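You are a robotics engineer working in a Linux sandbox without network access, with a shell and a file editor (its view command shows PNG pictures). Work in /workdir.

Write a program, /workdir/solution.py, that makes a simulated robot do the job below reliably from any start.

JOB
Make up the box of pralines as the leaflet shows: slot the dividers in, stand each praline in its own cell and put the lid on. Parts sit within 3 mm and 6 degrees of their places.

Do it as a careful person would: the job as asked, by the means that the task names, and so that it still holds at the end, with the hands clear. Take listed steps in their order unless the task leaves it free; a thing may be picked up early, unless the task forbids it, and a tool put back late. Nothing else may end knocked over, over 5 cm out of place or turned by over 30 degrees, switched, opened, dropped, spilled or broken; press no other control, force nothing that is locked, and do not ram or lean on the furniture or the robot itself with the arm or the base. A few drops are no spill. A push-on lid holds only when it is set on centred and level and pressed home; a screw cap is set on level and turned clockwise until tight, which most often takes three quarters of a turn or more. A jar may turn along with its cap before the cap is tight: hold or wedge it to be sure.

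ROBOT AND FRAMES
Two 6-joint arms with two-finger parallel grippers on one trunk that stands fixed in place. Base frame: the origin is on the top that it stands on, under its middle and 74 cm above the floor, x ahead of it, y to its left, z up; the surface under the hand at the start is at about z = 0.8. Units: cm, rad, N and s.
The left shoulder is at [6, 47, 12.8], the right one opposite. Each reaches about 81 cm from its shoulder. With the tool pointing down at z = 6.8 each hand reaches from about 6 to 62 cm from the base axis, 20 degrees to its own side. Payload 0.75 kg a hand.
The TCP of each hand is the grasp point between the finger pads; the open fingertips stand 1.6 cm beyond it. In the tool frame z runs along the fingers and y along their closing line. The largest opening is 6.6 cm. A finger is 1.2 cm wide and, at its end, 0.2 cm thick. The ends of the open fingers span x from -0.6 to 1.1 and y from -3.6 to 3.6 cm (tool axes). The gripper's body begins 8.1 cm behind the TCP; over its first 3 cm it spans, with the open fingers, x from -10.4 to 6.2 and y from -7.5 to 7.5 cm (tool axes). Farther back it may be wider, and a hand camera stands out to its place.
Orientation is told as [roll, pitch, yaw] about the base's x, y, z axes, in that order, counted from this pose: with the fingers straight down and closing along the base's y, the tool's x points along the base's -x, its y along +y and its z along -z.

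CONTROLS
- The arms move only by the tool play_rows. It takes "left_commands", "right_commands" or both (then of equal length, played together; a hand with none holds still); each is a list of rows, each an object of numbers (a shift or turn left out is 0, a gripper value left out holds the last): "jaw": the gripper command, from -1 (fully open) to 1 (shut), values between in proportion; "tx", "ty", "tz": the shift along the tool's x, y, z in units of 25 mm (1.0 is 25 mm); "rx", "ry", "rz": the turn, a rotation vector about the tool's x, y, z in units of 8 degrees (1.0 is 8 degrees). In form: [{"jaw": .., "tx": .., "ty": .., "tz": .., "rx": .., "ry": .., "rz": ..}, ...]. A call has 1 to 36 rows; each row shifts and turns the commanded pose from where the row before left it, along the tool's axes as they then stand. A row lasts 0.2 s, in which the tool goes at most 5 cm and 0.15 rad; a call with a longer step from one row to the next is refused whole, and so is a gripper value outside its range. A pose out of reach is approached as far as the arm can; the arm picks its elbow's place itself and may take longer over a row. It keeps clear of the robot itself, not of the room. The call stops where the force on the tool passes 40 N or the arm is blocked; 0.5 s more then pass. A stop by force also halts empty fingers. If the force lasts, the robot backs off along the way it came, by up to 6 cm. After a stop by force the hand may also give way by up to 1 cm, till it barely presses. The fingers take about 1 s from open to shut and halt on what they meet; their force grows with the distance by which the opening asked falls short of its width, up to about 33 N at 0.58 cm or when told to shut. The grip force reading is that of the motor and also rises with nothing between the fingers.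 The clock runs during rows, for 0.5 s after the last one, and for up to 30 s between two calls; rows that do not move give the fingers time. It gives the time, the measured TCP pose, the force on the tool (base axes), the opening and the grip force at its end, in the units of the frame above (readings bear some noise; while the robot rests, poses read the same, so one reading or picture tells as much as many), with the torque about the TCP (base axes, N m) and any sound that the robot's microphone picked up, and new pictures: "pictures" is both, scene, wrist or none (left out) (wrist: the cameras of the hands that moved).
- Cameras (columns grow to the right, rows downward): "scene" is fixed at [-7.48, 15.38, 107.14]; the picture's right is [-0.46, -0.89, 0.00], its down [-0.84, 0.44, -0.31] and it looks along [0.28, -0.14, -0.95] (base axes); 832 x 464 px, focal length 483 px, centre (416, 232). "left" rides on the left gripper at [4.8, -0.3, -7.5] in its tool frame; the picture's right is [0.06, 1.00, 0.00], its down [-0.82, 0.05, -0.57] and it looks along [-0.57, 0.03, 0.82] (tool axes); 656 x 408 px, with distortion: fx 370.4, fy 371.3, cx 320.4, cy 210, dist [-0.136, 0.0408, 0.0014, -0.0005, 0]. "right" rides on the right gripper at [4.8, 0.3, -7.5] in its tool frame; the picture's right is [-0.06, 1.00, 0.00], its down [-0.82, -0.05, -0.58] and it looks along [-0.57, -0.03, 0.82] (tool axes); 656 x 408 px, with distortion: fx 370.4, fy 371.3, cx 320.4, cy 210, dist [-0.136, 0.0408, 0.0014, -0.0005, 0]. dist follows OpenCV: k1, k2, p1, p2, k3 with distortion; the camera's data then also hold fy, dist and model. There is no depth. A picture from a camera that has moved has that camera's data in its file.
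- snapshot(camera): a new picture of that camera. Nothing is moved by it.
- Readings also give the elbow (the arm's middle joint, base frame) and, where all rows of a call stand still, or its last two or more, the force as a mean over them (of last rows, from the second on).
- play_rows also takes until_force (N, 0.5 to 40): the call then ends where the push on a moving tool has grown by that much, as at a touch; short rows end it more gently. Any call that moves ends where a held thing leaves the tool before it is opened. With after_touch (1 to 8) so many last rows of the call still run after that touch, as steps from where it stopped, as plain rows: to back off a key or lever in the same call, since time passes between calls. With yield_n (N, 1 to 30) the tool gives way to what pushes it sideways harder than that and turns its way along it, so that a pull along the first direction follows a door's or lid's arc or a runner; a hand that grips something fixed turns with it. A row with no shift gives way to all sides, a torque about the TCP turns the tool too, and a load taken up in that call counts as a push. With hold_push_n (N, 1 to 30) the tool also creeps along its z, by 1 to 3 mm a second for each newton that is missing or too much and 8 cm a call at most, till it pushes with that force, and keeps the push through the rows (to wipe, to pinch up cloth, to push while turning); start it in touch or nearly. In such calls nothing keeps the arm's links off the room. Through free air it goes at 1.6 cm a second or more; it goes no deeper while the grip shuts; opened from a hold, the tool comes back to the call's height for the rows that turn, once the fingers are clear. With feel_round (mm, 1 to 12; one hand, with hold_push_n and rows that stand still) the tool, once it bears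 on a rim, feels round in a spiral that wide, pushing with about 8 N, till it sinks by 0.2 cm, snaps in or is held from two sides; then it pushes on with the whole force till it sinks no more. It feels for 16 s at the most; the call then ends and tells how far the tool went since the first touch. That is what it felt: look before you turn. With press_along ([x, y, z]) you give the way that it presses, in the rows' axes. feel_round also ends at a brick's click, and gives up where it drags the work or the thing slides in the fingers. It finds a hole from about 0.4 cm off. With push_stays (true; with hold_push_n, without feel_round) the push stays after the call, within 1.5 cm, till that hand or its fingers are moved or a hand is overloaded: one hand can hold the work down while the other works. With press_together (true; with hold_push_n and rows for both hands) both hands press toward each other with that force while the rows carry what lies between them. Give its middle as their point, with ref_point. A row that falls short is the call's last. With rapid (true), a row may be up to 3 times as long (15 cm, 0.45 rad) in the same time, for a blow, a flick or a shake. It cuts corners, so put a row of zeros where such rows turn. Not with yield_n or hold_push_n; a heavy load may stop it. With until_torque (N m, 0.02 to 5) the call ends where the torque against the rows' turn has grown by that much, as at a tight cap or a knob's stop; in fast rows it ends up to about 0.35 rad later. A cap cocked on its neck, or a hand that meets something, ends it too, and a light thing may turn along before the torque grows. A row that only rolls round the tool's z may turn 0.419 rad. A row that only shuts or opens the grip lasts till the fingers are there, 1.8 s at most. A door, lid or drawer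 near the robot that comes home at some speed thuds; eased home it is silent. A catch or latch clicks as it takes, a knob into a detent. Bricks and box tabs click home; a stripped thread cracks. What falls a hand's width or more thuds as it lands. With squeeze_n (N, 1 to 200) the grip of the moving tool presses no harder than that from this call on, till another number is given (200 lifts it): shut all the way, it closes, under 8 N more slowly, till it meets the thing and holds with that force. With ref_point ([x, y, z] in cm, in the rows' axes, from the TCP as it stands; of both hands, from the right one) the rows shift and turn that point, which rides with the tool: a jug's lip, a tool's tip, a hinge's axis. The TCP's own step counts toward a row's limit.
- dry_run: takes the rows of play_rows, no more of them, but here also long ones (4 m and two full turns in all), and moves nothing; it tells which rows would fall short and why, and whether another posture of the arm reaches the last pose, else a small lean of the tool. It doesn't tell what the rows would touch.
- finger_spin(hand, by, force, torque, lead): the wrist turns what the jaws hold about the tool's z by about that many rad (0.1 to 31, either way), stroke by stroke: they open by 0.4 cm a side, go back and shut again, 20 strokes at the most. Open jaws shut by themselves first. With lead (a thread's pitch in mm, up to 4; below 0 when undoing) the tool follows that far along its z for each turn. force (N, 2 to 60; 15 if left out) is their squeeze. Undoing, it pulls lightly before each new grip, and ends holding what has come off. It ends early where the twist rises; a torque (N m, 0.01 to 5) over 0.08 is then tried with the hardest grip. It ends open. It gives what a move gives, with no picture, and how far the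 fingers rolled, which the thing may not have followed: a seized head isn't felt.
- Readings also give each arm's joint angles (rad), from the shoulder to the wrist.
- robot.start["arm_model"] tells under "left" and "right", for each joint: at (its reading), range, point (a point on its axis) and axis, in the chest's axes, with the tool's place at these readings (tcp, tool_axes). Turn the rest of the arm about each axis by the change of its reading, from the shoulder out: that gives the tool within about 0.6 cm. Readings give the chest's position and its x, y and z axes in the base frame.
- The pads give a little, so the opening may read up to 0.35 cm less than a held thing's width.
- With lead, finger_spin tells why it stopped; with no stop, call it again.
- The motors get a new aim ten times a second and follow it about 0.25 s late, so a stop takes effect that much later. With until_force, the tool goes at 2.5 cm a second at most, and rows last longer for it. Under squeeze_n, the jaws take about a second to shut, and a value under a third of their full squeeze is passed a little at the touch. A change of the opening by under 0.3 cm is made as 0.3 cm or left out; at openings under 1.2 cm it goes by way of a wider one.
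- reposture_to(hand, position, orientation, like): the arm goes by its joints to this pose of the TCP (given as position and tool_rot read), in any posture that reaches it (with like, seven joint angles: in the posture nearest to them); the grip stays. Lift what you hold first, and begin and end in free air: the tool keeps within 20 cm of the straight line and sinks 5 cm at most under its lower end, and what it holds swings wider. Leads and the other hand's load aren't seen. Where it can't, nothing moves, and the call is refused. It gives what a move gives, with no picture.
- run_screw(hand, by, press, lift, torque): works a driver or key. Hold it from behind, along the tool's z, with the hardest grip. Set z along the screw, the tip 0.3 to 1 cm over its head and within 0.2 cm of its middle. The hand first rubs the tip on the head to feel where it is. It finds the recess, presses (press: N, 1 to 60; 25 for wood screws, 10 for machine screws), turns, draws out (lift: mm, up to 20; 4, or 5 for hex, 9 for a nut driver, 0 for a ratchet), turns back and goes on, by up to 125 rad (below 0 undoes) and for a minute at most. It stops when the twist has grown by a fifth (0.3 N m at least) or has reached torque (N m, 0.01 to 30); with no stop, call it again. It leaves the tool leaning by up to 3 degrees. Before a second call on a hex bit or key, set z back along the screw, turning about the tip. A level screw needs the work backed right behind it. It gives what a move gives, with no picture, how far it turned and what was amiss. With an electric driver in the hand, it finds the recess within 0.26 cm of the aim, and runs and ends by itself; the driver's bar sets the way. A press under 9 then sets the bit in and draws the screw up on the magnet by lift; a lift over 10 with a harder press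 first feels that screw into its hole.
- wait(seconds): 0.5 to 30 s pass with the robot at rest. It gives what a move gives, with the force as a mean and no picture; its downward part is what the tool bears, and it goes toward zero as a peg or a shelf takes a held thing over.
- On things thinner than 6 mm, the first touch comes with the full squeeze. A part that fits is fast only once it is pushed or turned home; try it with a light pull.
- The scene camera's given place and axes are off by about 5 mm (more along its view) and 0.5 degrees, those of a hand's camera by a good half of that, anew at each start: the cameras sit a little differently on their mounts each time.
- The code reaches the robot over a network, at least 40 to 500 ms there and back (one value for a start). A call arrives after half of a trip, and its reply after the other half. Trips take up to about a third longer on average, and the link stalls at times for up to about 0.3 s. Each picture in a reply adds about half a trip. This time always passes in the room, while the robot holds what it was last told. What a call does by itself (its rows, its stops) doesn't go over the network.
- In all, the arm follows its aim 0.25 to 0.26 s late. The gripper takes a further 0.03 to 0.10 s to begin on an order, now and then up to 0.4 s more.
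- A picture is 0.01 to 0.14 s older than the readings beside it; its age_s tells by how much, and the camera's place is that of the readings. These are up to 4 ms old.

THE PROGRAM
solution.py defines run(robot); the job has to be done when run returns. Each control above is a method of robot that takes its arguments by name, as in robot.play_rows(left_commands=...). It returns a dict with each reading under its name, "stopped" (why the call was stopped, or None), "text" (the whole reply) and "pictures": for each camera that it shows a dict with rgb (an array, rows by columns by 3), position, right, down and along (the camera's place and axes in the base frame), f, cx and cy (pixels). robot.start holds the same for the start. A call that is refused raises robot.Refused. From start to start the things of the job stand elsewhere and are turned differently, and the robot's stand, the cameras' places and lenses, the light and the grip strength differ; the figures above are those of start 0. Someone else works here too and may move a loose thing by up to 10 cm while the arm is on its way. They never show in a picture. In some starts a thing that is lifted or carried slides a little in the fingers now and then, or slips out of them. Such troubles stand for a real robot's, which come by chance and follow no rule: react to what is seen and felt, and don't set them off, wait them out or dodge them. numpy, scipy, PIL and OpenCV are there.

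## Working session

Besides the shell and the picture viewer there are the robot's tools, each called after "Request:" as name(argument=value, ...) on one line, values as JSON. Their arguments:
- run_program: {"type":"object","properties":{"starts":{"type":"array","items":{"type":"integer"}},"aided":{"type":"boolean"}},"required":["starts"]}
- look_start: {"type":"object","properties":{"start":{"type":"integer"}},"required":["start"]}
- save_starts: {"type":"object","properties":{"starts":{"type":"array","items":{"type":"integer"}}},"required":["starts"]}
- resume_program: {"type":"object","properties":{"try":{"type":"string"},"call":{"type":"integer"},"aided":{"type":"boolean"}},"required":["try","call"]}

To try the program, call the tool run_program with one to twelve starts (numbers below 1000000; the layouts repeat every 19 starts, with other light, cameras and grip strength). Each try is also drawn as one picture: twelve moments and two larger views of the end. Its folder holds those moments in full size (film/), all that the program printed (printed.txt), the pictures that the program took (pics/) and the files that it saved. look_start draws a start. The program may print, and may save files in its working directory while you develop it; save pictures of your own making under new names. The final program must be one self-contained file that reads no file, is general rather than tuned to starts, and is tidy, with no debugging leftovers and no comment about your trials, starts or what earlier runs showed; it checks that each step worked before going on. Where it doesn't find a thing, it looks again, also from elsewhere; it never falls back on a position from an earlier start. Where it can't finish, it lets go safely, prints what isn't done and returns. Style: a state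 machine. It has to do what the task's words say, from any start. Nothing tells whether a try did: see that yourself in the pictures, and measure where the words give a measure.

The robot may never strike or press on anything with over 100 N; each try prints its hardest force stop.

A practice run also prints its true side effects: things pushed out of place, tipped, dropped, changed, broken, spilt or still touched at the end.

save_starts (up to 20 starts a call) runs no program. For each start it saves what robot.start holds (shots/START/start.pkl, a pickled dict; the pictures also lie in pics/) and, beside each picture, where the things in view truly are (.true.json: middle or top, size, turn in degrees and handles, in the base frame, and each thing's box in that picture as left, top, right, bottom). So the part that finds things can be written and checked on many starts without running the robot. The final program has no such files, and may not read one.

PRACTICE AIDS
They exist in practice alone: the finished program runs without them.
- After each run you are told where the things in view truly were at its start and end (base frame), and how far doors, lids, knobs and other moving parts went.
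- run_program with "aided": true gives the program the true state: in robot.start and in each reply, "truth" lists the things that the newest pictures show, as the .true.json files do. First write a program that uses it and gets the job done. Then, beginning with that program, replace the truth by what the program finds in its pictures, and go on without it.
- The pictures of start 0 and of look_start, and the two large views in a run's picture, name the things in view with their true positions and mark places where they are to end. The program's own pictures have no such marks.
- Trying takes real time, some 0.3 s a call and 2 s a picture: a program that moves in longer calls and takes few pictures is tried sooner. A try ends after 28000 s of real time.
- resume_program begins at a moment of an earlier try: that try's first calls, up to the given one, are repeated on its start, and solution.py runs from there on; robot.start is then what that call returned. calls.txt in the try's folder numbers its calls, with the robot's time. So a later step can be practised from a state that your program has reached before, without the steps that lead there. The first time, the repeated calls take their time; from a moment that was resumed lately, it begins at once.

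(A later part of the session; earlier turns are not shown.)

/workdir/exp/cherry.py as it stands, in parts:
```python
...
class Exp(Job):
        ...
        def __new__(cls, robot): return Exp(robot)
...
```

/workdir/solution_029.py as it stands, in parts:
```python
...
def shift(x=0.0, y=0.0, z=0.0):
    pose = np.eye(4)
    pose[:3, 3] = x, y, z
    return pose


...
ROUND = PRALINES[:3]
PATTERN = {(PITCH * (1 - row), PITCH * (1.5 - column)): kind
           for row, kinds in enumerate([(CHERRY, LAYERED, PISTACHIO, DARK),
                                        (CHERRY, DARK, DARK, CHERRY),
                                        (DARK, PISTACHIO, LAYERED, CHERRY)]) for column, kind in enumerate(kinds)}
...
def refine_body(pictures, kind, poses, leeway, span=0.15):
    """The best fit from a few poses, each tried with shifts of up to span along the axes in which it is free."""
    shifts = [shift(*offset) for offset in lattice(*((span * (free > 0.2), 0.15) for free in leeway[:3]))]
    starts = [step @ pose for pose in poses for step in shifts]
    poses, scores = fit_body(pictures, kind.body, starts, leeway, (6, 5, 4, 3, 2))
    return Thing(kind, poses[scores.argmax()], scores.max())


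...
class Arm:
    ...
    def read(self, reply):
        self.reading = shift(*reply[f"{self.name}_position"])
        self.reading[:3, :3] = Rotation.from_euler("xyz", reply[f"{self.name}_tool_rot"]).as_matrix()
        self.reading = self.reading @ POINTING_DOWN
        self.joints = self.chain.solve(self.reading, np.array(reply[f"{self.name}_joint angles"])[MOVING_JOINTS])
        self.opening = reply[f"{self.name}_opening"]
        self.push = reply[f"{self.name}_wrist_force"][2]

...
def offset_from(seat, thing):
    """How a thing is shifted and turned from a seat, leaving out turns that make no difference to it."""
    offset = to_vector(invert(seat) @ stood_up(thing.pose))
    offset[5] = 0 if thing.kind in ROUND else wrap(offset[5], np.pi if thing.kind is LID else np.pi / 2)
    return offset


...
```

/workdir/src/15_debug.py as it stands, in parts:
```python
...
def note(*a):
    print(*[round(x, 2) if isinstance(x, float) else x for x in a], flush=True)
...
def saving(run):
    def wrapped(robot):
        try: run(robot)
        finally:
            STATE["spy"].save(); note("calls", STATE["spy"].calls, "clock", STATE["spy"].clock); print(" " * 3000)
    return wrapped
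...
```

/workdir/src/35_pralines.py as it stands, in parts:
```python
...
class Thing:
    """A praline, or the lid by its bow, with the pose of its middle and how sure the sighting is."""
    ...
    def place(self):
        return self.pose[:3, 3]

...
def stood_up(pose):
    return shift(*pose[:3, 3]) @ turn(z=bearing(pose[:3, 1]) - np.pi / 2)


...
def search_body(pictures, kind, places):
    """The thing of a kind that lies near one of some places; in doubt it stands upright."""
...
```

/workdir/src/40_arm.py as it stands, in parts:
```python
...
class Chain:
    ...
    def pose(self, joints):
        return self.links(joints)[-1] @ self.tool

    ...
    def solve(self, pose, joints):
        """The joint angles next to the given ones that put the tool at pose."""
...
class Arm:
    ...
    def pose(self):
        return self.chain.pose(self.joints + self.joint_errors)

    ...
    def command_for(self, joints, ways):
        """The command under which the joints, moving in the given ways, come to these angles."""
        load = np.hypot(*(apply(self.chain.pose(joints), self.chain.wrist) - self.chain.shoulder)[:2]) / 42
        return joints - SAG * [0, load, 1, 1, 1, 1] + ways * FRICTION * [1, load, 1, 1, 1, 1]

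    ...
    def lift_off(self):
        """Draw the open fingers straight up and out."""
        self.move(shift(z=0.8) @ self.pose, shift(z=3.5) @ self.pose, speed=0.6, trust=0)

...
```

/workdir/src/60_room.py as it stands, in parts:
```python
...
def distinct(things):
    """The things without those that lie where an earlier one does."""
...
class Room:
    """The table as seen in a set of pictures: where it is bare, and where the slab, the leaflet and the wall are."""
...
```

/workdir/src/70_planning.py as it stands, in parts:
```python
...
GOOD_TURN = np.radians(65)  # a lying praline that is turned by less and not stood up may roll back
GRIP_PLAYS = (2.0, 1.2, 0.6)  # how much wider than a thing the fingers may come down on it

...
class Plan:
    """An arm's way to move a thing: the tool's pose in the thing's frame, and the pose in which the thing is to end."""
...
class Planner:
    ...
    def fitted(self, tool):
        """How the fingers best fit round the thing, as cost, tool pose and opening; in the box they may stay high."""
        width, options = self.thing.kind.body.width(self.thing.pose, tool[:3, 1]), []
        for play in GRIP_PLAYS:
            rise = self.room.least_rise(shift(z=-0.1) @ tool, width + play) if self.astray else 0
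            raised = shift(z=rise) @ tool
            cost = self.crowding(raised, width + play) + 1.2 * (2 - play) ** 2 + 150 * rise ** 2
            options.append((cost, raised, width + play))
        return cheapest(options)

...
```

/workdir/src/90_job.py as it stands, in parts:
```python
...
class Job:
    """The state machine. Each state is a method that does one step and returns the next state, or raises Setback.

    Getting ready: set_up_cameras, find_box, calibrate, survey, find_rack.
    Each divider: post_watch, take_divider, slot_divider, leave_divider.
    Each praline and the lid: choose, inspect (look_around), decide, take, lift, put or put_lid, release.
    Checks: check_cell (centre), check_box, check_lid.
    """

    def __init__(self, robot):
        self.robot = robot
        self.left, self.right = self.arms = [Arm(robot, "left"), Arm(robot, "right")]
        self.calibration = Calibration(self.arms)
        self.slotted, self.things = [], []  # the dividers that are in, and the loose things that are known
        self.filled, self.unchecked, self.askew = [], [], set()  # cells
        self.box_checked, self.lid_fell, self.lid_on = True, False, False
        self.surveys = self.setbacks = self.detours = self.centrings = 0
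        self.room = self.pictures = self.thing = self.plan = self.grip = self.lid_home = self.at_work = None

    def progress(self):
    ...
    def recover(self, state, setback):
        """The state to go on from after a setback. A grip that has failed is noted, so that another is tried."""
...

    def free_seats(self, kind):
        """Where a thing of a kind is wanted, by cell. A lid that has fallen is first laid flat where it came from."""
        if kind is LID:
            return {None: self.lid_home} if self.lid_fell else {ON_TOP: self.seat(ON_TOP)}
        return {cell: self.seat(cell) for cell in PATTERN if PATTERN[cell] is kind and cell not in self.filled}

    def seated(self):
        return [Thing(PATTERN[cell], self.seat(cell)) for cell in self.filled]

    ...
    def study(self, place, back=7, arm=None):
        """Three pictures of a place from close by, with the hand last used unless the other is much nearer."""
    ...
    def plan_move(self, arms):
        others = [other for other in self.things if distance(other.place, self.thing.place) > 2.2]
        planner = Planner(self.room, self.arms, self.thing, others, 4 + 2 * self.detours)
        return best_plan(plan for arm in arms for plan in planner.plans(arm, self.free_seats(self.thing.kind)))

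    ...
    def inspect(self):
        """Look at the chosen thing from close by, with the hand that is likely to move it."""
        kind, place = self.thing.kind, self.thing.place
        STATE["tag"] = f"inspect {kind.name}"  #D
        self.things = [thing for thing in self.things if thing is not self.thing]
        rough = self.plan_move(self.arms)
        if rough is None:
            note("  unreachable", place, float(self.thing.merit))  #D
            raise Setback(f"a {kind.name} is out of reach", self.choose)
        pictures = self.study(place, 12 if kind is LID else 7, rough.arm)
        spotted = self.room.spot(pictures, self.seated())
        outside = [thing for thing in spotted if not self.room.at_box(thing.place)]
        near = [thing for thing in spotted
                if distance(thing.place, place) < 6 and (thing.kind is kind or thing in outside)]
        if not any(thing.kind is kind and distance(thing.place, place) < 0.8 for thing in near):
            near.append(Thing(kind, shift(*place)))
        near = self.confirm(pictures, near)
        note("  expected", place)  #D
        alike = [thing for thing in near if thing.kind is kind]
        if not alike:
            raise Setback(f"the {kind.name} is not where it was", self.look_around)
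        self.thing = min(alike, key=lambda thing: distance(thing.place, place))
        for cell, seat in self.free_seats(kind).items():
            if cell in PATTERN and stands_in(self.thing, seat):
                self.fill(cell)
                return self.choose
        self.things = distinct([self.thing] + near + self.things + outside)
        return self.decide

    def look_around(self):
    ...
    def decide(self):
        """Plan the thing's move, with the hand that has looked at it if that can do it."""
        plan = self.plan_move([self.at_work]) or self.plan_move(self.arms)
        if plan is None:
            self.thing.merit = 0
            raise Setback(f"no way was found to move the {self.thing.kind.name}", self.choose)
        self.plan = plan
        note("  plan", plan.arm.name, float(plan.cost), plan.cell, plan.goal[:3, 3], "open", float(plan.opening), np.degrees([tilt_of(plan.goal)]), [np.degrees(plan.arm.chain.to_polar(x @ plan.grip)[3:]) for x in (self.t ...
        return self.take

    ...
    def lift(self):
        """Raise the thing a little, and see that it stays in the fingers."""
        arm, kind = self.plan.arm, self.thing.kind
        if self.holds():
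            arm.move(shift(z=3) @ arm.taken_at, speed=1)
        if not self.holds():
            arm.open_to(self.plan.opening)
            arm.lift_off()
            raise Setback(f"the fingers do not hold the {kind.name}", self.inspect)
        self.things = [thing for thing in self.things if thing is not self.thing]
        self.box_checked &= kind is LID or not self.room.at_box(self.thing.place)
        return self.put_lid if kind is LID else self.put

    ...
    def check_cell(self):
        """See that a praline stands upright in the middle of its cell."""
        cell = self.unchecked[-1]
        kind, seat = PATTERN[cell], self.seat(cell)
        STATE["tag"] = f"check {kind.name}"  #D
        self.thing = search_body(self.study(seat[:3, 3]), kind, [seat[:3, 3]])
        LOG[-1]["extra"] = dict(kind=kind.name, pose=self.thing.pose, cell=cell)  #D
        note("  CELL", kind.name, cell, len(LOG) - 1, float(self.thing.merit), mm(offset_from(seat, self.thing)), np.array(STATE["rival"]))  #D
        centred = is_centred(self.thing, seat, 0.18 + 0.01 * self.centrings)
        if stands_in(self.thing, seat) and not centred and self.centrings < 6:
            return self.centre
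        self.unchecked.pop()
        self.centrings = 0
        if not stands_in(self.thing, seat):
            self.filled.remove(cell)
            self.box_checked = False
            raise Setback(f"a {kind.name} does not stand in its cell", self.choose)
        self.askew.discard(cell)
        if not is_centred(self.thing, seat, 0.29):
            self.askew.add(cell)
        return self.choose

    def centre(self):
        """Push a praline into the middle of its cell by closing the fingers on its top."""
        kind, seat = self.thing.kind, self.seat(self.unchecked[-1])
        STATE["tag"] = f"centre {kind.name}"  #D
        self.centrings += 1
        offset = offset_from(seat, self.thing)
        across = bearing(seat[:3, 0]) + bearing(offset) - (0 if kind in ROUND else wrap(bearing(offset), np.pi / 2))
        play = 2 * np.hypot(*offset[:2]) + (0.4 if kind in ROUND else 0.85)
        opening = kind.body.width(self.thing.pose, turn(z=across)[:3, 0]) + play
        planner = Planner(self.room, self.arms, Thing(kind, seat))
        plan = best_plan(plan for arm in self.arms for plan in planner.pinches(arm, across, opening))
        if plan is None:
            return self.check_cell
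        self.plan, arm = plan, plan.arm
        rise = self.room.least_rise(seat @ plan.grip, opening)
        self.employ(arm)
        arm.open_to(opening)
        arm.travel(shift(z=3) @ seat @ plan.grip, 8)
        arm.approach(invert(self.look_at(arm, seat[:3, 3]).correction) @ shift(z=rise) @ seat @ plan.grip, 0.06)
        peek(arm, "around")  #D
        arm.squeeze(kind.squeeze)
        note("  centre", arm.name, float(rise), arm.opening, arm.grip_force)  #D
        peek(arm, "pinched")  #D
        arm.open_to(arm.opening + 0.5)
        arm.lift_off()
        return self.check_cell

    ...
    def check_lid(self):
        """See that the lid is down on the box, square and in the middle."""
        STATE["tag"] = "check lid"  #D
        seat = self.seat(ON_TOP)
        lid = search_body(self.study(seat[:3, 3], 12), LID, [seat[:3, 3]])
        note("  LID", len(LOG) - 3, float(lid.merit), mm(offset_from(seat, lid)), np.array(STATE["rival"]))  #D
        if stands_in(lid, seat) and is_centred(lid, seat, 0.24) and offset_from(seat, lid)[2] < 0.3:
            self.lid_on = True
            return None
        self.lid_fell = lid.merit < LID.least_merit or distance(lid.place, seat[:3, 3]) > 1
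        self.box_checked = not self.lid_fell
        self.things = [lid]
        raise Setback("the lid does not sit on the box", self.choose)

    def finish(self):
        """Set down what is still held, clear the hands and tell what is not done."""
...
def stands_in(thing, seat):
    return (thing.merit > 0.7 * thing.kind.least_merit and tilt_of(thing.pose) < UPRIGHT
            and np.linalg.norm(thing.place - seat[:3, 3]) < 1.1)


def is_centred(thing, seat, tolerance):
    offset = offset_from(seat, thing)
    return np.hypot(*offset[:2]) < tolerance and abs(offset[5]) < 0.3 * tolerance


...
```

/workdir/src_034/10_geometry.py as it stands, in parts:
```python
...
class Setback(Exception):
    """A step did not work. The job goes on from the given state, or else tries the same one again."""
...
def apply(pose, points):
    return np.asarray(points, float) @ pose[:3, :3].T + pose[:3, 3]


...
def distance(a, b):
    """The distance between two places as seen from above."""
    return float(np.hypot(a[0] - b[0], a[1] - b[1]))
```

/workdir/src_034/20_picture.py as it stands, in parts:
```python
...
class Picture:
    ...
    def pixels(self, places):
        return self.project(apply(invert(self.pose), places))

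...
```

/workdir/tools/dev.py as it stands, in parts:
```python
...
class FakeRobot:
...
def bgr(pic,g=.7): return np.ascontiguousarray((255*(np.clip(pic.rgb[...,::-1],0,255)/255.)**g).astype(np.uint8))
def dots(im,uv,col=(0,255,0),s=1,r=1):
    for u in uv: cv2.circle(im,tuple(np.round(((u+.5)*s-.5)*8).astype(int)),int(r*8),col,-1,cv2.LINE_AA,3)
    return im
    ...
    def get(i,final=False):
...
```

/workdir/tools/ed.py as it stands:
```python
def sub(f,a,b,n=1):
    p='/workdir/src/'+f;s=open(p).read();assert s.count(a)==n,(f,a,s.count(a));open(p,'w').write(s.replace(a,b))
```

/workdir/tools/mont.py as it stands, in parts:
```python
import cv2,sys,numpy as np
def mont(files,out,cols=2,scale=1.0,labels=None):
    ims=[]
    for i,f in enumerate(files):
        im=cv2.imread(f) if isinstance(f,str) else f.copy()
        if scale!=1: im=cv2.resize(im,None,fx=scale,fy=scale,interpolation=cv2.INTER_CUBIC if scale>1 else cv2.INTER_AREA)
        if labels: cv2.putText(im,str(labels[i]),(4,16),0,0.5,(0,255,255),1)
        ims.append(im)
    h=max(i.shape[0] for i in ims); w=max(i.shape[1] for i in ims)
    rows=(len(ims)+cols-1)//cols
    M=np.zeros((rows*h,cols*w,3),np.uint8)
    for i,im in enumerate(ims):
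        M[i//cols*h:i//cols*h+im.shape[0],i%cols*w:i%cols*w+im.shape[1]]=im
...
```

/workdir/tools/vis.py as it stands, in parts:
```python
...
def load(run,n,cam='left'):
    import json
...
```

```bash
cd /workdir && python - <<'EOF'
import sys;sys.path.insert(0,'tools')
import cv2
from mont import mont
f=['runs/039_start57013/left0.png','runs/039_start57013/left4.png','runs/039_start57013/left9.png','/tmp/at954.png']
mont([cv2.imread(x)[0:340,60:600].copy() for x in f],'v/a.png',cols=2,scale=1.2,labels=['953','step4','step9','954'])
EOF
python - <<'EOF'
import json,glob
for f in glob.glob('/workdir/shots/*/pics/*.true.json'):
    for t in json.load(open(f))['things']:
        if 'lid' in t['name'] or 'box' in t['name']: print(t);raise SystemExit
EOF
grep -n "RIM\b.*=\|FLOOR.*=" src/30_shapes.py | head; sed -n '/^class BoxShape/,/^class Rack/p' src/30_shapes.py | head -40
```

```text
4:FLOOR, RIM = 1.2, 2.98
6:RACK_FLOOR = 0.8
28:DIVIDERS += [Divider(False, shift(2.8 * k, 0, RACK_FLOOR), shift(0, PITCH * (k - 1), FLOOR) @ turn(z=np.pi / 2))
167:        self.block(np.eye(4), (-6.9, 6.9), (-4.5, 4.5), (0, RACK_FLOOR), 0.3, tracked=False)
169:            self.block(shift(y=4 * side), (-6.9, 6.9), (-0.5, 0.5), (RACK_FLOOR, 1.5), 0.4, tracked=False)
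class BoxShape(Shape):
    """The blue box with its slotted gold lining, its long side along y."""
    backdrop = 0.4

    def __init__(self, dividers=(), pralines=()):
        super().__init__()
        height = RIM - FLOOR
        for quarter in range(4):
            pose = turn(z=quarter * np.pi / 2) @ shift(z=FLOOR)
            inner, half, teeth = (7.96, 5.96, 3) if quarter % 2 else (5.96, 7.96, 4)
            self.comb(pose, teeth, half, height, (inner, inner + 0.32), 1.0)
            wall = pose @ shift(inner)
            self.block(wall, (0.32, 0.55), (-half - 0.55, half + 0.55), (0, height - 0.1), 0.0, tracked=False)
            self.block(wall, (1.14, 2.3), (-0.7 * half, 0.7 * half), (-0.4, -0.05), np.nan, tracked=False)
        self.block(np.eye(4), (-7.05, 7.05), (-9.04, 9.04), (0.8, FLOOR), 0.0)
        self.block(np.eye(4), (-8.6, 8.6), (-10.6, 10.6), (0, 0.8), 0.7, tracked=False)
        for divider in dividers:
            self.divider(divider, divider.in_box, 0.8)
        for middle in pralines:
            self.block(shift(*middle), (-1.4, 1.4), (-1.4, 1.4), (-1.15, 1.15), np.nan, tracked=False)


class RackShape(Shape):
```

View /workdir/v/a.png

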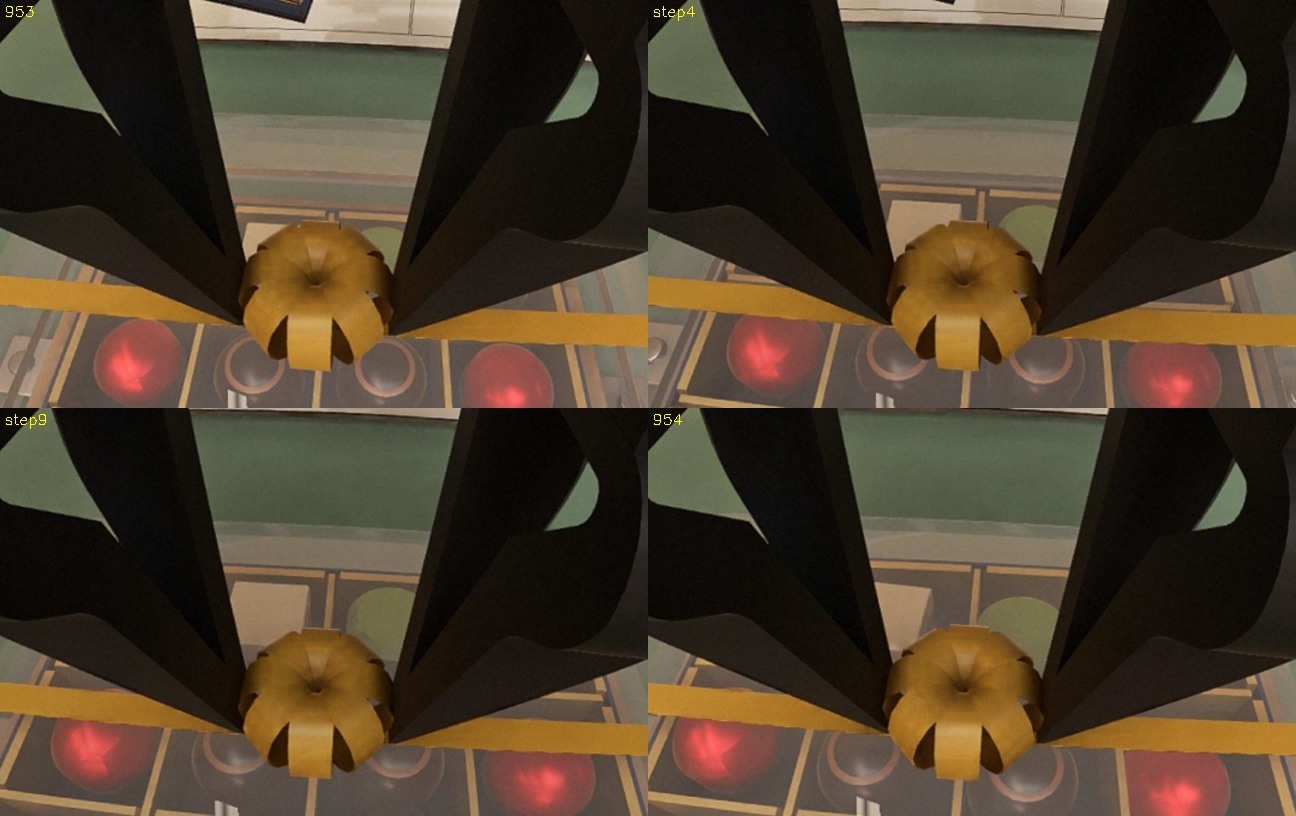

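```bash
cd /workdir && cat > solution.py <<'EOF'
import cv2, numpy as np
from scipy.spatial.transform import Rotation
def run(robot):
    R = Rotation.from_euler("xyz", robot.start["left_tool_rot"]).as_matrix() @ np.diag([-1, 1, -1])
    def go(v, n, **k):
        d = R.T @ v / 2.5 / n
        return robot.play_rows(left_commands=[dict(tx=d[0], ty=d[1], tz=d[2])] * n + [{}], **k)
    def tell(r, k):
        print(k, r.get("left_position"), r.get("left_wrist_force"), r["stopped"], [t["centre"][:2] for t in r["truth"] if t["name"][:2] in ("pi", "lo")][1:3], [l for l in r["text"].split("\n") if "sound" in l or "hear" in l])
    for depth, side in ((2.75, (0, 0)), (3.0, (0, 0)), (3.3, (0, 0)), (3.0, (.3, 0)), (3.0, (-.3, 0)), (3.0, (0, .3)), (3.0, (0, -.3)), (3.0, (-.4, .4)), (3.0, (.4, -.4)), (3.6, (0, 0))):
        go(np.r_[0, 0, -1.5], 5)
        v = np.r_[side, 1.5 - depth]
        tell(go(v, 5, pictures="wrist"), (depth, side))
        go(-v, 5); go(np.r_[0, 0, 1.5], 5)
    tell(go(np.r_[0, 0, 1.5], 5, pictures="wrist"), "end")
EOF
```

```text
(no output)
```

Request:
resume_program(try="037_start57013", call=953, aided=true)

```text
start 57013: the program ran to its end; ended at 2115 s after 41 calls; force stops 0; side effects: praline lid is still touched; picture: runs/040_start57013/film.png
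truly, at the start (base frame, cm): long divider middle [20.9, 36.0, 1.7], turned -90.0 degrees; long divider middle [23.7, 36.0, 1.7], turned -90.0 degrees; short divider middle [26.5, 36.0, 1.7], turned -90.0 degrees; short divider middle [29.3, 36.0, 1.7], turned -90.0 degrees; short divider middle [32.1, 36.0, 1.7], turned -90.0 degrees; dark praline middle [47.3, -1.9, 1.2], turned -38.0 degrees; dark praline middle [48.7, -8.4, 1.2], turned 10.0 degrees; dark praline middle [24.5, -33.8, 1.2], turned -109.0 degrees; dark praline middle [18.6, -14.4, 1.2], turned -40.0 degrees; cherry praline middle [16.3, 18.2, 1.3], turned -86.0 degrees; cherry praline middle [49.4, 10.4, 1.3], turned -147.0 degrees; cherry praline middle [37.7, -14.6, 2.7], turned -137.0 degrees; cherry praline middle [43.4, -24.3, 1.3], turned -90.0 degrees; pistachio praline middle [18.9, -26.0, 1.2], turned -158.0 degrees; pistachio praline middle [16.9, -6.4, 1.2], turned 124.0 degrees; layered praline middle [26.3, -12.6, 2.6], turned -11.0 degrees
truly, at the end (base frame, cm): long divider middle [32.9, 10.1, 2.1], turned -90.0 degrees; long divider middle [28.9, 10.1, 2.1], turned -90.0 degrees; short divider middle [30.9, 6.1, 2.1], turned 0.0 degrees; short divider middle [30.9, 10.1, 2.1], turned 0.0 degrees; short divider middle [30.9, 14.1, 2.1], turned 0.0 degrees; dark praline middle [35.0, 4.1, 2.4], turned -38.0 degrees; dark praline middle [30.9, 12.0, 2.4], turned 17.0 degrees; dark praline middle [31.1, 8.1, 2.4], turned -85.0 degrees; dark praline middle [26.9, 15.9, 2.4], turned -49.0 degrees; cherry praline middle [30.9, 16.0, 2.5], turned 168.0 degrees; cherry praline middle [27.0, 4.1, 2.5], turned 145.0 degrees; cherry praline middle [30.9, 4.1, 2.5], turned -56.0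 degrees; pistachio praline middle [35.1, 8.1, 2.4], turned -126.0 degrees; pistachio praline middle [26.9, 12.0, 2.4], turned 149.0 degrees; layered praline middle [34.9, 11.9, 2.4], turned -90.0 degrees; layered praline middle [26.9, 8.0, 2.4], turned 0.0 degrees
(2.75, (0, 0)) [32.28, 10.98, 6.37] [0.2, -1.9, 5.3] None [[28.9, 9.9], [35.1, 8.0]] []
(3.0, (0, 0)) [32.34, 10.99, 6.24] [2.3, -3.4, 11.4] None [[29.0, 10.0], [35.1, 8.0]] []
(3.3, (0, 0)) [32.32, 11.04, 6.16] [-0.7, 0.8, 11.4] None [[29.0, 10.0], [35.1, 8.0]] []
(3.0, (0.3, 0)) [32.36, 11.03, 6.12] [-1.1, -1.3, 8.0] None [[29.0, 10.0], [35.1, 8.1]] []
(3.0, (-0.3, 0)) [32.2, 11.1, 6.1] [3.5, -5.0, 8.3] None [[28.9, 10.0], [35.1, 8.1]] []
(3.0, (0, 0.3)) [32.27, 11.23, 6.11] [-0.4, -3.0, 6.5] None [[28.9, 10.1], [35.1, 8.1]] []
(3.0, (0, -0.3)) [32.38, 10.92, 6.1] [2.1, -2.6, 11.3] None [[29.0, 9.9], [35.2, 7.9]] []
(3.0, (-0.4, 0.4)) [32.13, 11.34, 6.0] [5.4, -6.8, 8.3] None [[29.0, 10.1], [35.1, 8.1]] []
(3.0, (0.4, -0.4)) [32.5, 10.88, 6.01] [-8.7, 11.1, 6.6] None [[29.1, 9.9], [35.2, 7.9]] []
(3.6, (0, 0)) [32.42, 11.01, 5.81] [1.5, -1.4, 11.4] None [[29.0, 10.0], [35.1, 8.0]] []
end [32.08, 11.36, 8.88] [1.4, -2.1, -7.0] None [[28.9, 10.1], [35.1, 8.1]] []
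```

```bash
cd /workdir && export OMP_NUM_THREADS=1 && cp solution_029.py solution.py; cat > /tmp/l1.py <<'EOF'
exec(open('/workdir/tools/dev.py').read())
for d in sorted(glob.glob('/workdir/runs/'+sys.argv[1])):
    run=os.path.basename(d);st,log,get=load(run)
    idx=[i for i,l in enumerate(log) if l['tag']=='check lid'][-3:]
    if not idx: continue
    pics=[get(i) for i in idx];box=pics[0].box;O=[];M=[];t0=time.time()
    for cell,kind in PATTERN.items():
        seat=box@shift(*cell,kind.seat_height)
        t=refine_body(pics,kind,[seat],(1,1,0.1,.002,.002,.002 if kind in ROUND else .1),0.6)
        O.append(offset_from(seat,t)[:2]*10);M.append(t.merit/kind.least_merit)
    O=np.array(O);print(run[:3],run[9:],np.median(O,0).round(1),' '.join(f'{np.hypot(*o):.0f}/{m:.1f}' for o,m in zip(O,M)),flush=True)
EOF
(python /tmp/l1.py '03[47]*' > /tmp/p1.txt & python /tmp/l1.py '036*' > /tmp/p2.txt; wait); cat /tmp/p1.txt /tmp/p2.txt
```

```text
034 38001 [-0.  -0.4] 0/2.1 1/2.7 1/2.1 1/1.1 1/0.8 0/0.2 2/0.1 2/0.9 2/1.7 1/2.1 1/2.3 2/1.6
034 57000 [0. 0.] 1/2.0 1/2.3 0/2.1 1/1.3 0/1.2 2/0.4 1/0.4 0/1.2 1/1.9 0/2.3 1/2.7 1/1.8
034 57001 [ 0.2 -0.1] 1/1.9 1/2.2 1/2.0 1/0.7 1/0.9 0/0.0 3/0.1 2/0.8 1/1.4 1/1.8 1/2.0 1/1.6
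034 57003 [0.3 0.3] 1/1.9 1/1.5 1/1.6 2/0.7 1/1.2 1/-0.0 3/0.1 1/0.9 2/1.1 1/1.8 1/1.4 0/1.6
034 57004 [ 0.2 -0.1] 2/2.2 1/1.8 1/1.7 1/0.9 0/1.3 1/0.1 5/0.1 1/1.2 1/1.3 1/2.2 2/2.2 1/1.4
034 57005 [0.2 0.4] 1/2.1 4/2.5 1/1.9 1/1.1 0/1.4 1/0.4 2/0.2 0/1.1 1/1.5 1/2.3 1/1.9 1/1.7
034 57006 [0.3 0.5] 1/1.9 1/2.2 1/2.0 1/0.9 0/0.8 1/0.1 1/0.3 1/0.9 1/1.2 1/1.9 0/2.2 1/1.8
034 57017 [0.5 0.4] 1/1.9 0/2.5 1/2.0 1/0.9 1/1.2 2/-0.0 7/0.1 1/0.9 1/1.3 1/2.0 1/2.2 1/1.5
034 57018 [-0.4 -0.6] 2/2.0 2/2.1 1/2.0 0/0.9 1/1.4 1/0.1 2/0.2 3/1.0 1/1.4 1/2.1 1/2.2 2/1.6
037 57008 [0.4 0.1] 0/2.2 1/2.3 1/1.8 1/1.0 1/0.8 0/0.1 1/0.0 1/1.0 0/1.4 0/2.2 2/2.1 0/1.7
037 57013 [-4.4  5. ] 5/1.8 7/2.1 7/1.5 6/1.2 6/1.1 6/0.5 5/0.3 7/0.8 3/1.5 6/2.1 9/1.8 7/1.3
037 57014 [-0.  -0.2] 1/2.2 1/2.3 2/1.9 2/1.1 2/1.3 2/0.2 1/0.2 1/0.9 1/1.4 1/2.3 1/2.3 1/1.7
037 57015 [0.5 0.5] 1/1.9 1/2.1 1/1.5 1/0.7 1/1.0 2/0.1 2/0.1 1/0.7 1/1.2 1/1.9 1/1.8 0/1.3
037 57016 [ 0.2 -0.2] 2/2.2 1/2.3 1/2.1 1/1.1 0/1.5 2/0.3 1/0.3 1/0.9 0/1.5 0/2.4 0/2.2 1/1.7
036 57002 [ 0.4 -0.2] 1/1.8 1/1.7 1/1.8 1/0.7 0/1.0 2/-0.1 1/0.1 1/0.9 0/1.4 1/1.8 1/1.9 1/1.5
036 57007 [0.2 0.1] 1/1.9 1/1.6 2/1.6 0/0.7 1/1.1 1/-0.0 2/-0.0 2/0.8 0/1.2 2/1.9 0/2.1 1/1.4
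036 57010 [-0.1 -0.1] 0/2.0 1/2.3 1/1.9 1/1.0 1/1.3 0/0.3 3/0.2 1/0.8 1/1.5 1/2.2 0/2.2 0/1.5
036 57011 [0.3 0.3] 1/2.2 1/2.2 2/1.9 2/1.2 1/1.3 0/0.3 2/0.2 1/1.0 1/1.7 0/2.4 1/2.6 0/1.7
036 57012 [0.1 0. ] 1/2.1 0/2.5 1/2.0 1/1.1 1/1.1 0/0.3 1/0.2 2/0.9 2/1.5 1/2.4 1/2.4 1/1.6
036 76000 [0.1 0.2] 1/2.0 2/1.9 1/1.7 0/0.7 1/1.2 0/-0.2 1/0.1 1/0.6 0/1.0 1/1.9 2/1.8 0/1.4
036 76001 [ 0.4 -0.4] 1/2.3 1/2.2 1/2.4 2/1.2 1/1.3 0/0.4 3/0.2 1/1.0 1/1.5 2/2.4 1/2.3 2/1.9
036 76017 [-0.2 -0. ] 1/2.0 1/2.4 1/2.1 0/1.2 0/1.3 2/0.1 5/0.1 0/1.0 1/1.6 1/2.1 1/2.3 1/1.6
```

```bash
cd /workdir && export OMP_NUM_THREADS=1 && grep -E "(CELL|AUDIT) layered" runs/034_start57005/printed.txt | cut -c1-130; python - <<'EOF'
exec(open('/workdir/tools/dev.py').read())
st,log,get=load('034_start57005');idx=[i for i,l in enumerate(log) if l['tag']=='check box'][-3:]+[i for i,l in enumerate(log) if l['tag']=='check lid'][-3:]
ims=[]
for grp in (idx[:3],idx[3:]):
    pics=[get(i) for i in grp];seat=pics[0].box@shift(4,2,LAYERED.seat_height)
    t=refine_body(pics,LAYERED,[seat],(1,1,0.1,.002,.002,.1),0.6);s=search_body(pics,LAYERED,[seat[:3,3]]);print(mm(offset_from(seat,t)),t.merit,mm(offset_from(seat,s)),s.merit)
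    for p in pics:
        uv=p.pixels(seat[None,:3,3])[0];im=bgr(p);im=cv2.resize(im,None,fx=2,fy=2,interpolation=cv2.INTER_CUBIC)
        dots(im,p.pixels(apply(seat,LAYERED.body.corners[-4:])),s=2,r=2)
        ims.append(cv2.getRectSubPix(im,(220,220),tuple(map(float,uv*2)))[::-1,::-1].copy())
mont(ims,'v/a.png',cols=6,scale=1,labels=[str(i) for i in idx])
EOF
```

```text
  CELL layered praline (-4.0, -2.0) 150 9.71 [-0.35 -0.01  2.51  0.    0.   -0.24] [ 9.71 11.45  0.9 ]
  CELL layered praline (4.0, 2.0) 158 10.97 [-0.8   0.46  2.18  0.    0.   -0.15] [10.97 11.39  0.92]
  AUDIT layered praline (-4.0, -2.0) 159 8.74 [-0.55 -0.75  2.68  0.    0.   -0.24] [8.74 9.22 1.33]
  AUDIT layered praline (4.0, 2.0) 159 6.88 [-1.45 -0.35  1.29  0.    0.   -0.43] [6.88 7.25 4.29]
[-1.27 -0.14  0.83  0.    0.   -0.44] 6.778497716422412 [-1.45 -0.35  1.29  0.    0.   -0.43] 6.876810477727411
[-1.13  3.97  1.98  0.    0.   -0.12] 7.525166402404833 [-0.92  1.52  1.5   0.    0.   -0.28] 7.575419399358062
```

View /workdir/v/a.png

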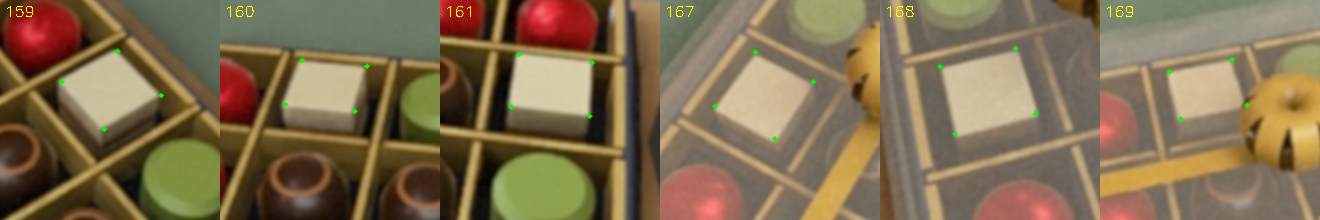

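```bash
cd /workdir && grep -vE "approach|locate|STATE|AUDIT|expected" runs/037_start57009/printed.txt | awk '/TEST DROP dark praline 0.6/{n++} n>=1' | sed 's/array//g;s/  */ /g' | cut -c1-150 | sed -n '4,22p'; echo ======; grep -vE "locate|AUDIT|expected" runs/037_start57015/printed.txt | grep -B14 -A12 "passed its limit" | sed 's/array//g;s/  */ /g' | cut -c1-170
```

```text
 confirm 136 [('la', 3.1, ([30.12, 2.22, 4.52]), 13), ('la', 2.5, ([38.52, 11.52, 0.9 ]), 57), ('la', 1.9, ([24.28, 8.26, 2.31]), 0), ('da', 3.9, ([35
 confirm 139 [('da', 1.9, ([32.15, 12.56, 3.9 ]), 98), ('da', 6.6, ([35.47, 15.85, 2.43]), 0)]
 plan left 92.37 None [18.5 7.5 1.14] open 3.39 [0.05] [([ 1.49, 17.94, -4.73]), ([-3.82, 17.59, 12.24])]
 before 142 6.86 [ 0.09 -0.15 -0.28 0.03 0.02 0. ]
 grip 1.91 4.1 tips 2.95
Setback: the fingers do not hold the dark praline
 confirm 143 [('da', 6.7, ([35.36, 16.12, 2.33]), 0)]
 plan left 101.21 None [18.5 7.5 1.14] open 3.38 [0.04] [([-2.42, 17.84, 7.74]), ([-3.82, 17.59, 12.24])]
 before 146 7.36 [-0.19 0.02 -0.21 0.01 0.01 0. ]
 grip 2.38 2.0 tips 2.79
Setback: the left arm was stopped: stopped in row 4 (left hand): the held thing left the tool; the commanded pose is now the measured one
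Setback: the fingers do not hold the dark praline
 confirm 147 [('da', 5.8, ([35.36, 16.25, 2.42]), 0), ('da', 5.8, ([35.38, 16.22, 2.34]), 0)]
 plan left 115.64 None [45.5 16.5 1.14] open 4.78 [0.03] [([ -0. , -0. , -45.59]), ([-0. , -0. , 7.65])]
 before 150 6.45 [ 0.75 -0.13 -0.11 -0. -0.03 -0. ]
 grip 1.22 1.9 tips 3.13
Setback: the fingers do not hold the dark praline
 confirm 151 [('da', 5.7, ([35.47, 16.21, 2.37]), 0)]
 plan left 95.67 None [18.5 7.5 1.14] open 3.38 [0.] [([-1.45, 17.94, 4.61]), ([-3.82, 17.59, 12.24])]
======
STATE inspect 484 1147.0
 confirm 152 [('da', 9.3, ([19.91, 11.72, 1.09]), 0)]
STATE decide 491 1163.8
 plan left 0.68 (0.0, 2.0) [31.2 11.79 2.33] open 4.79 [0.02] [([ 0. , -0. , 53.84]), ([ 0. , -0. , 9.23])]
STATE take 491 1163.8
 before 155 9.86 [ 0.53 0.48 -0.03 0.01 0.01 0. ]
 approach 1 [ 0.81 -0.38 0.04 0.12 0.15 0.03]
 grip 2.7 5.1 tips 0.93
STATE lift 496 1179.5
STATE put 497 1181.3
 held 156 4.12 2.7 [-0.02 0.08 0.14 0.02 0.02 0. ]
 approach 2 [ 0.31 -0.32 1.05 -0.25 -0.14 0.11]
 down 0.1 [-0.07 1.12 -0.54] [-1.8, 1.0, 3.1]
STATE release 502 1192.5
Setback: the left arm was stopped: stopped in row 1 (left hand): the force on the tool passed its limit at 40 N (the readings are from after the stop); the commanded pose
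STATE release 503 1193.4
STATE choose 505 1197.2
STATE check_cell 505 1197.2
 CELL dark praline (0.0, 2.0) 159 5.22 [-0.49 1.52 1.81 -0. -0. 0. ] [5.22 6.22 3.52]
STATE choose 512 1210.5
STATE inspect 512 1210.5
 confirm 160 [('ch', 4.4, ([49.58, -0.57, 1.2 ]), 0)]
STATE decide 520 1229.1
 plan right 3.0 (0.0, -6.0) [31.19 3.79 2.45] open 4.81 [0.01] [([ -4.54, -17.42, -14.59]), ([ -5.81, -17.04, -18.82])]
STATE take 520 1229.1
 before 163 4.7 [-0.02 -0.17 0.01 0. -0. 0. ]
 approach 1 [-0.15 0.05 -1.12 -0.19 0.09 0.16]
```

```bash
cd /workdir && export OMP_NUM_THREADS=1 && cat > /tmp/e6.py <<'EOF'
exec(open('tools/ed.py').read())
sub('70_planning.py','''        for play in GRIP_PLAYS:
''','''        for play in GRIP_PLAYS if self.astray and self.thing.kind in ROUND else GRIP_PLAYS[:-1]:
''')
sub('70_planning.py','GRIP_PLAYS = (2.0, 1.2, 0.6)','GRIP_PLAYS = (2.0, 1.2, 0.6, 0.2)')
sub('90_job.py','''    def free_seats(self, kind):
''','''    def seat_under(self, praline):
        """The pose that a praline would have in the middle of the cell nearest to it."""
        seats = [self.room.box @ shift(*cell, praline.kind.seat_height) for cell in PATTERN]
        return min(seats, key=lambda seat: distance(seat[:3, 3], praline.place))

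    def needs_centring(self):
        """Whether the thing is a praline that stands in a cell, off its middle, and has not been pushed too often."""
        seat = self.seat_under(self.thing)
        return (self.thing.kind is not LID and stands_in(self.thing, seat) and self.centrings < 6
                and not is_centred(self.thing, seat, 0.18 + 0.01 * self.centrings))

    def free_seats(self, kind):
''')
sub('90_job.py','''        self.things = distinct([self.thing] + near + self.things + outside)
        return self.decide
''','''        self.things = distinct([self.thing] + near + self.things + outside)
        return self.centre if self.needs_centring() else self.decide
''')
sub('90_job.py','''        plan = self.plan_move([self.at_work]) or self.plan_move(self.arms)
''','''        self.centrings = 0
        plan = self.plan_move([self.at_work]) or self.plan_move(self.arms)
''')
sub('90_job.py','''        centred = is_centred(self.thing, seat, 0.18 + 0.01 * self.centrings)
        if stands_in(self.thing, seat) and not centred and self.centrings < 6:
''','''        if self.needs_centring():
''')
sub('90_job.py','''        """Push a praline into the middle of its cell by closing the fingers on its top."""
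        kind, seat = self.thing.kind, self.seat(self.unchecked[-1])
''','''        """Push a praline into the middle of its cell, to stay or to be gripped, by closing the fingers on its top."""
        kind, seat = self.thing.kind, self.seat_under(self.thing)
        look_again = self.check_cell if self.unchecked else self.inspect
''')
sub('90_job.py','''        if plan is None:
            return self.check_cell
''','''        if plan is None:
            return look_again
''')
sub('90_job.py','''        arm.lift_off()
        return self.check_cell
''','''        arm.lift_off()
        return look_again
''')
sub('90_job.py','''        """See that the lid is down on the box, square and in the middle."""
''','''        """See that the lid is down on the box, square and in the middle, and that the pralines are still in place."""
''')
sub('90_job.py','''        lid = search_body(self.study(seat[:3, 3], 12), LID, [seat[:3, 3]])
''','''        pictures = self.study(seat[:3, 3], 12)
        lid = search_body(pictures, LID, [seat[:3, 3]])
''')
sub('90_job.py','''        if stands_in(lid, seat) and is_centred(lid, seat, 0.24) and offset_from(seat, lid)[2] < 0.3:
            self.lid_on = True
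            return None
        self.lid_fell = lid.merit < LID.least_merit or distance(lid.place, seat[:3, 3]) > 1
        self.box_checked = not self.lid_fell
        self.things = [lid]
        raise Setback("the lid does not sit on the box", self.choose)
''','''        shaken = sum(has_shifted(praline, pictures) for praline in self.seated()) >= 3
        if stands_in(lid, seat) and is_centred(lid, seat, 0.24) and offset_from(seat, lid)[2] < 0.3 and not shaken:
            self.lid_on = True
            return None
        self.lid_in_way = shaken or lid.merit < LID.least_merit or distance(lid.place, seat[:3, 3]) > 1
        self.box_checked = not self.lid_in_way
        self.things = [lid]
        raise Setback("pralines have shifted under the lid" if shaken else "the lid does not sit well", self.choose)
''')
sub('90_job.py','''def run(robot):
''','''def has_shifted(praline, pictures):
    """Whether a praline shows clearly, and off the middle of its cell."""
    seen = refine_body(pictures, praline.kind, [praline.pose], (1, 1, 0.1, 0.002, 0.002, 0.05), 0.6)
    return stands_in(seen, praline.pose) and not is_centred(seen, praline.pose, 0.27)


def run(robot):
''')
sub('90_job.py','A lid that has fallen is first laid flat where it came from.','A lid that is in the way is first laid back where it was.')
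sub('90_job.py','choose, inspect (look_around), decide','choose, inspect (look_around, centre), decide')
s=open('src/90_job.py').read().replace('lid_fell','lid_in_way');open('src/90_job.py','w').write(s)
EOF
python /tmp/e6.py; sed -i 's/lid_fell/lid_in_way/' tools/paths.py; cat build.py; cat > exp_resume.py <<'EOF'


def resumed(robot):
    import glob, os, copy
    global DROPS
    DROPS = 0
    d = "/workdir/runs/037_start57013"
    st, log = pickle.load(open(d + "/log.pkl", "rb"))
    robot = Spy(robot)
    now = robot.start
    robot.start = {**st, **now}
    job = Job(robot)
    for arm in job.arms:
        last = [l for l in log if l["cam"] == arm.name][-1]
        arm.joint_errors, arm.mount = last["errors"], last["mount"]
    job.left.command = job.left.chain.solve(shift(z=-0.15) @ job.left.chain.pose(job.left.command_for(job.left.joints, 0)), job.left.joints)
    job.right.command = job.right.command_for(job.right.joints, 0)
    box = log[306]["anchor"][0]
    job.calibration.pose_of = lambda name: box
    job.room = job.left.room = job.right.room = Room.__new__(Room)
    job.room.__dict__ = pickle.load(open("/workdir/room_57013.pkl", "rb"))
    job.slotted, job.filled = list(DIVIDERS), list(PATTERN)
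    job.lid_home = stood_up(log[289]["extra"]["pose"])
    job.thing = Thing(LID, job.lid_home)
    job.at_work = job.left
    job.plan = Plan(0, job.left, np.eye(4), 5, job.seat(ON_TOP), ON_TOP)
    state = job.release
    while state and job.setbacks < 8:
        try:
            note("STATE", state.__name__, robot.calls, robot.clock)
            state = state()
        except (Setback, ValueError) as setback:
            state = job.recover(state, setback)
    job.finish()


run = saving(resumed)
EOF
python - <<'EOF'
exec(open('/workdir/tools/dev.py').read())
st,log,get=load('037_start57013')
P=[get(i) for i,l in enumerate(log) if l['tag']=='survey'][:11]
R=Room(P,log[306]['anchor'][0]);R.bow=np.array([46,47,4.5]);pickle.dump(R.__dict__,open('/workdir/room_57013.pkl','wb'))
EOF
python build.py exp_resume.py; tail -3 solution.py; grep -c "class Job" solution.py
```

```text
import sys,glob,re
final='final' in sys.argv
extra=[a for a in sys.argv[1:] if a.endswith('.py')]
parts=sorted(glob.glob('/workdir/src/[0-9]*.py'))
if extra: parts=[p for p in parts if not p.endswith('_job.py')]+extra
if final: parts=[p for p in parts if 'debug' not in p]
txt='\n\n\n'.join(open(p).read().strip('\n') for p in parts)+'\n'
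if final: txt=''.join(l for l in txt.splitlines(True) if not l.rstrip().endswith('#D'))
open('/workdir/lib_only.py' if 'lib' in sys.argv else '/workdir/solution.py','w').write(txt)


run = saving(resumed)
0
```

```bash
cd /workdir && python build.py && cat exp_resume.py >> solution.py && grep -c "class Job" solution.py
```

```text
1
```

Request:
resume_program(try="037_start57013", call=954)

```text
start 57013: the program ran to its end; ended at 3493 s after 656 calls; force stops 0; side effects: none; picture: runs/041_start57013/film.png
truly, at the start (base frame, cm): long divider middle [20.9, 36.0, 1.7], turned -90.0 degrees; long divider middle [23.7, 36.0, 1.7], turned -90.0 degrees; short divider middle [26.5, 36.0, 1.7], turned -90.0 degrees; short divider middle [29.3, 36.0, 1.7], turned -90.0 degrees; short divider middle [32.1, 36.0, 1.7], turned -90.0 degrees; dark praline middle [47.3, -1.9, 1.2], turned -38.0 degrees; dark praline middle [48.7, -8.4, 1.2], turned 10.0 degrees; dark praline middle [24.5, -33.8, 1.2], turned -109.0 degrees; dark praline middle [18.6, -14.4, 1.2], turned -40.0 degrees; cherry praline middle [16.3, 18.2, 1.3], turned -86.0 degrees; cherry praline middle [49.4, 10.4, 1.3], turned -147.0 degrees; cherry praline middle [37.7, -14.6, 2.7], turned -137.0 degrees; cherry praline middle [43.4, -24.3, 1.3], turned -90.0 degrees; pistachio praline middle [18.9, -26.0, 1.2], turned -158.0 degrees; pistachio praline middle [16.9, -6.4, 1.2], turned 124.0 degrees; layered praline middle [26.3, -12.6, 2.6], turned -11.0 degrees
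truly, at the end (base frame, cm): long divider middle [33.0, 10.0, 2.1], turned -90.0 degrees; long divider middle [29.0, 10.0, 2.1], turned -90.0 degrees; short divider middle [31.0, 6.0, 2.1], turned 0.0 degrees; short divider middle [31.0, 10.0, 2.1], turned 0.0 degrees; short divider middle [31.0, 14.0, 2.1], turned 0.0 degrees; dark praline middle [35.0, 4.0, 2.4], turned -42.0 degrees; dark praline middle [30.9, 12.0, 2.4], turned 9.0 degrees; dark praline middle [31.0, 8.0, 2.4], turned -90.0 degrees; dark praline middle [27.0, 16.0, 2.4], turned -50.0 degrees; cherry praline middle [35.0, 16.0, 2.5], turned -73.0 degrees; cherry praline middle [31.0, 16.2, 2.5], turned 167.0 degrees; cherry praline middle [26.8, 4.1, 2.5], turned 136.0 degrees; cherry praline middle [31.0, 3.9, 2.5], turned -41.0 degrees; pistachio praline middle [34.9, 7.9, 2.4], turned -141.0 degrees; pistachio praline middle [26.9, 12.1, 2.4], turned 139.0 degrees; layered praline middle [35.0, 12.0, 2.4], turned -90.0 degrees
```

```bash
cd /workdir && grep -E "^Setback|made up|Not done|CELL|centre |LID" runs/041*/printed.txt | grep -v STATE | sed 's/  */ /g;s/ praline//;s/\[ /[/g' | awk '/CELL/{printf "%s%s %s,%s", ($3$4==last?" > ":"\n" $2 $3 $4 " "), "", $7,$8; last=$3$4; next} /centre/{printf " (%s %s %s)",substr($2,1,1),$3,$4;next} {print "\n" $0}' | grep -v '^$' | cut -c1-250
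```

```text
 LID 0 13.31 [-0.61 0.35 0.45 0. 0. 0.02] [13.31 13.48 1.15]
Setback:s have shifted under the lid
cherry(-4.0,-6.0)  [-5.35,5.3 (r 0.7 2.44) >  [-1.25,0.79
layered(-4.0,-2.0)  [-6.55,6.17 (l 0.5 4.58) >  [-7.87,9.01
Setback: a layered does not stand in its cell
pistachio(-4.0,2.0)  [-5.85,3.52 (l 0.4 2.72) >  [-1.17,0.45
dark(-4.0,6.0)  [-3.21,1.44 (l 0.75 1.96) >  [-3.13,1.39 (l 0.75 2.06) >  [-0.49,-0.27
cherry(0.0,-6.0)  [-5.02,4.85 (r 0.8 2.24) >  [1.19,-0.87
dark(0.0,-2.0)  [-1.99,2.35 (l 0.75 1.86) >  [0.42,1.88 (l 0.75 2.16) >  [0.73,2.52 (l 0.75 2.2) >  [0.58,2.26 (l 0.75 1.92) >  [0.35,1.19
dark(0.0,2.0)  [-3.97,4.7 (l 0.75 2.38) >  [-1.4,1.77 (l 0.75 2.32) >  [-0.88,1.12
cherry(0.0,6.0)  [-0.9,5.66 (l 0.7 2.34) >  [-0.11,1.58
dark(4.0,-6.0)  [-5.02,4.53 (r 0.85 1.88) >  [-1.85,0.85 (r 0.85 1.8) >  [-1.38,1.22
pistachio(4.0,-2.0)  [-4.86,3.26 (l 0.4 2.68) >  [-1.13,2.16 (l 0.4 2.72) >  [-1.08,-0.16
layered(4.0,2.0)  [-4.04,6.73 (l 0.5 2.36) >  [-3.6,0.75 (l 0.5 2.3) >  [-0.65,0.88
cherry(4.0,6.0)  [-3.1,4.85 (l 0.7 2.36) >  [0.08,-0.54
dark(4.0,-6.0)  [-1.82,2.37 (r 0.85 2.36) >  [-0.06,-0.31
Setback: no layered is in sight
pistachio(-4.0,2.0)  [-1.36,0.96
dark(-4.0,6.0)  [-0.5,-0.24
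pistachio(4.0,-2.0)  [-1.15,-0.15
layered(-4.0,-2.0)  [-6.54,6.86 (l 0.5 2.82) >  [-6.58,6.5 (l 0.5 2.3) >  [-3.03,6.45 (l 0.5 2.32) >  [-3.34,1.32 (l 0.5 2.36) >  [-1.14,1.28 >  [-1.18,1.26
pistachio(-4.0,2.0)  [-1.29,3.15 (l 0.4 2.72) >  [-0.68,1.35
 LID 200 13.64 [-0.09 -0.92 0.22 0. 0. -0.01] [13.64 13.92 1.22]
The box is made up.
```

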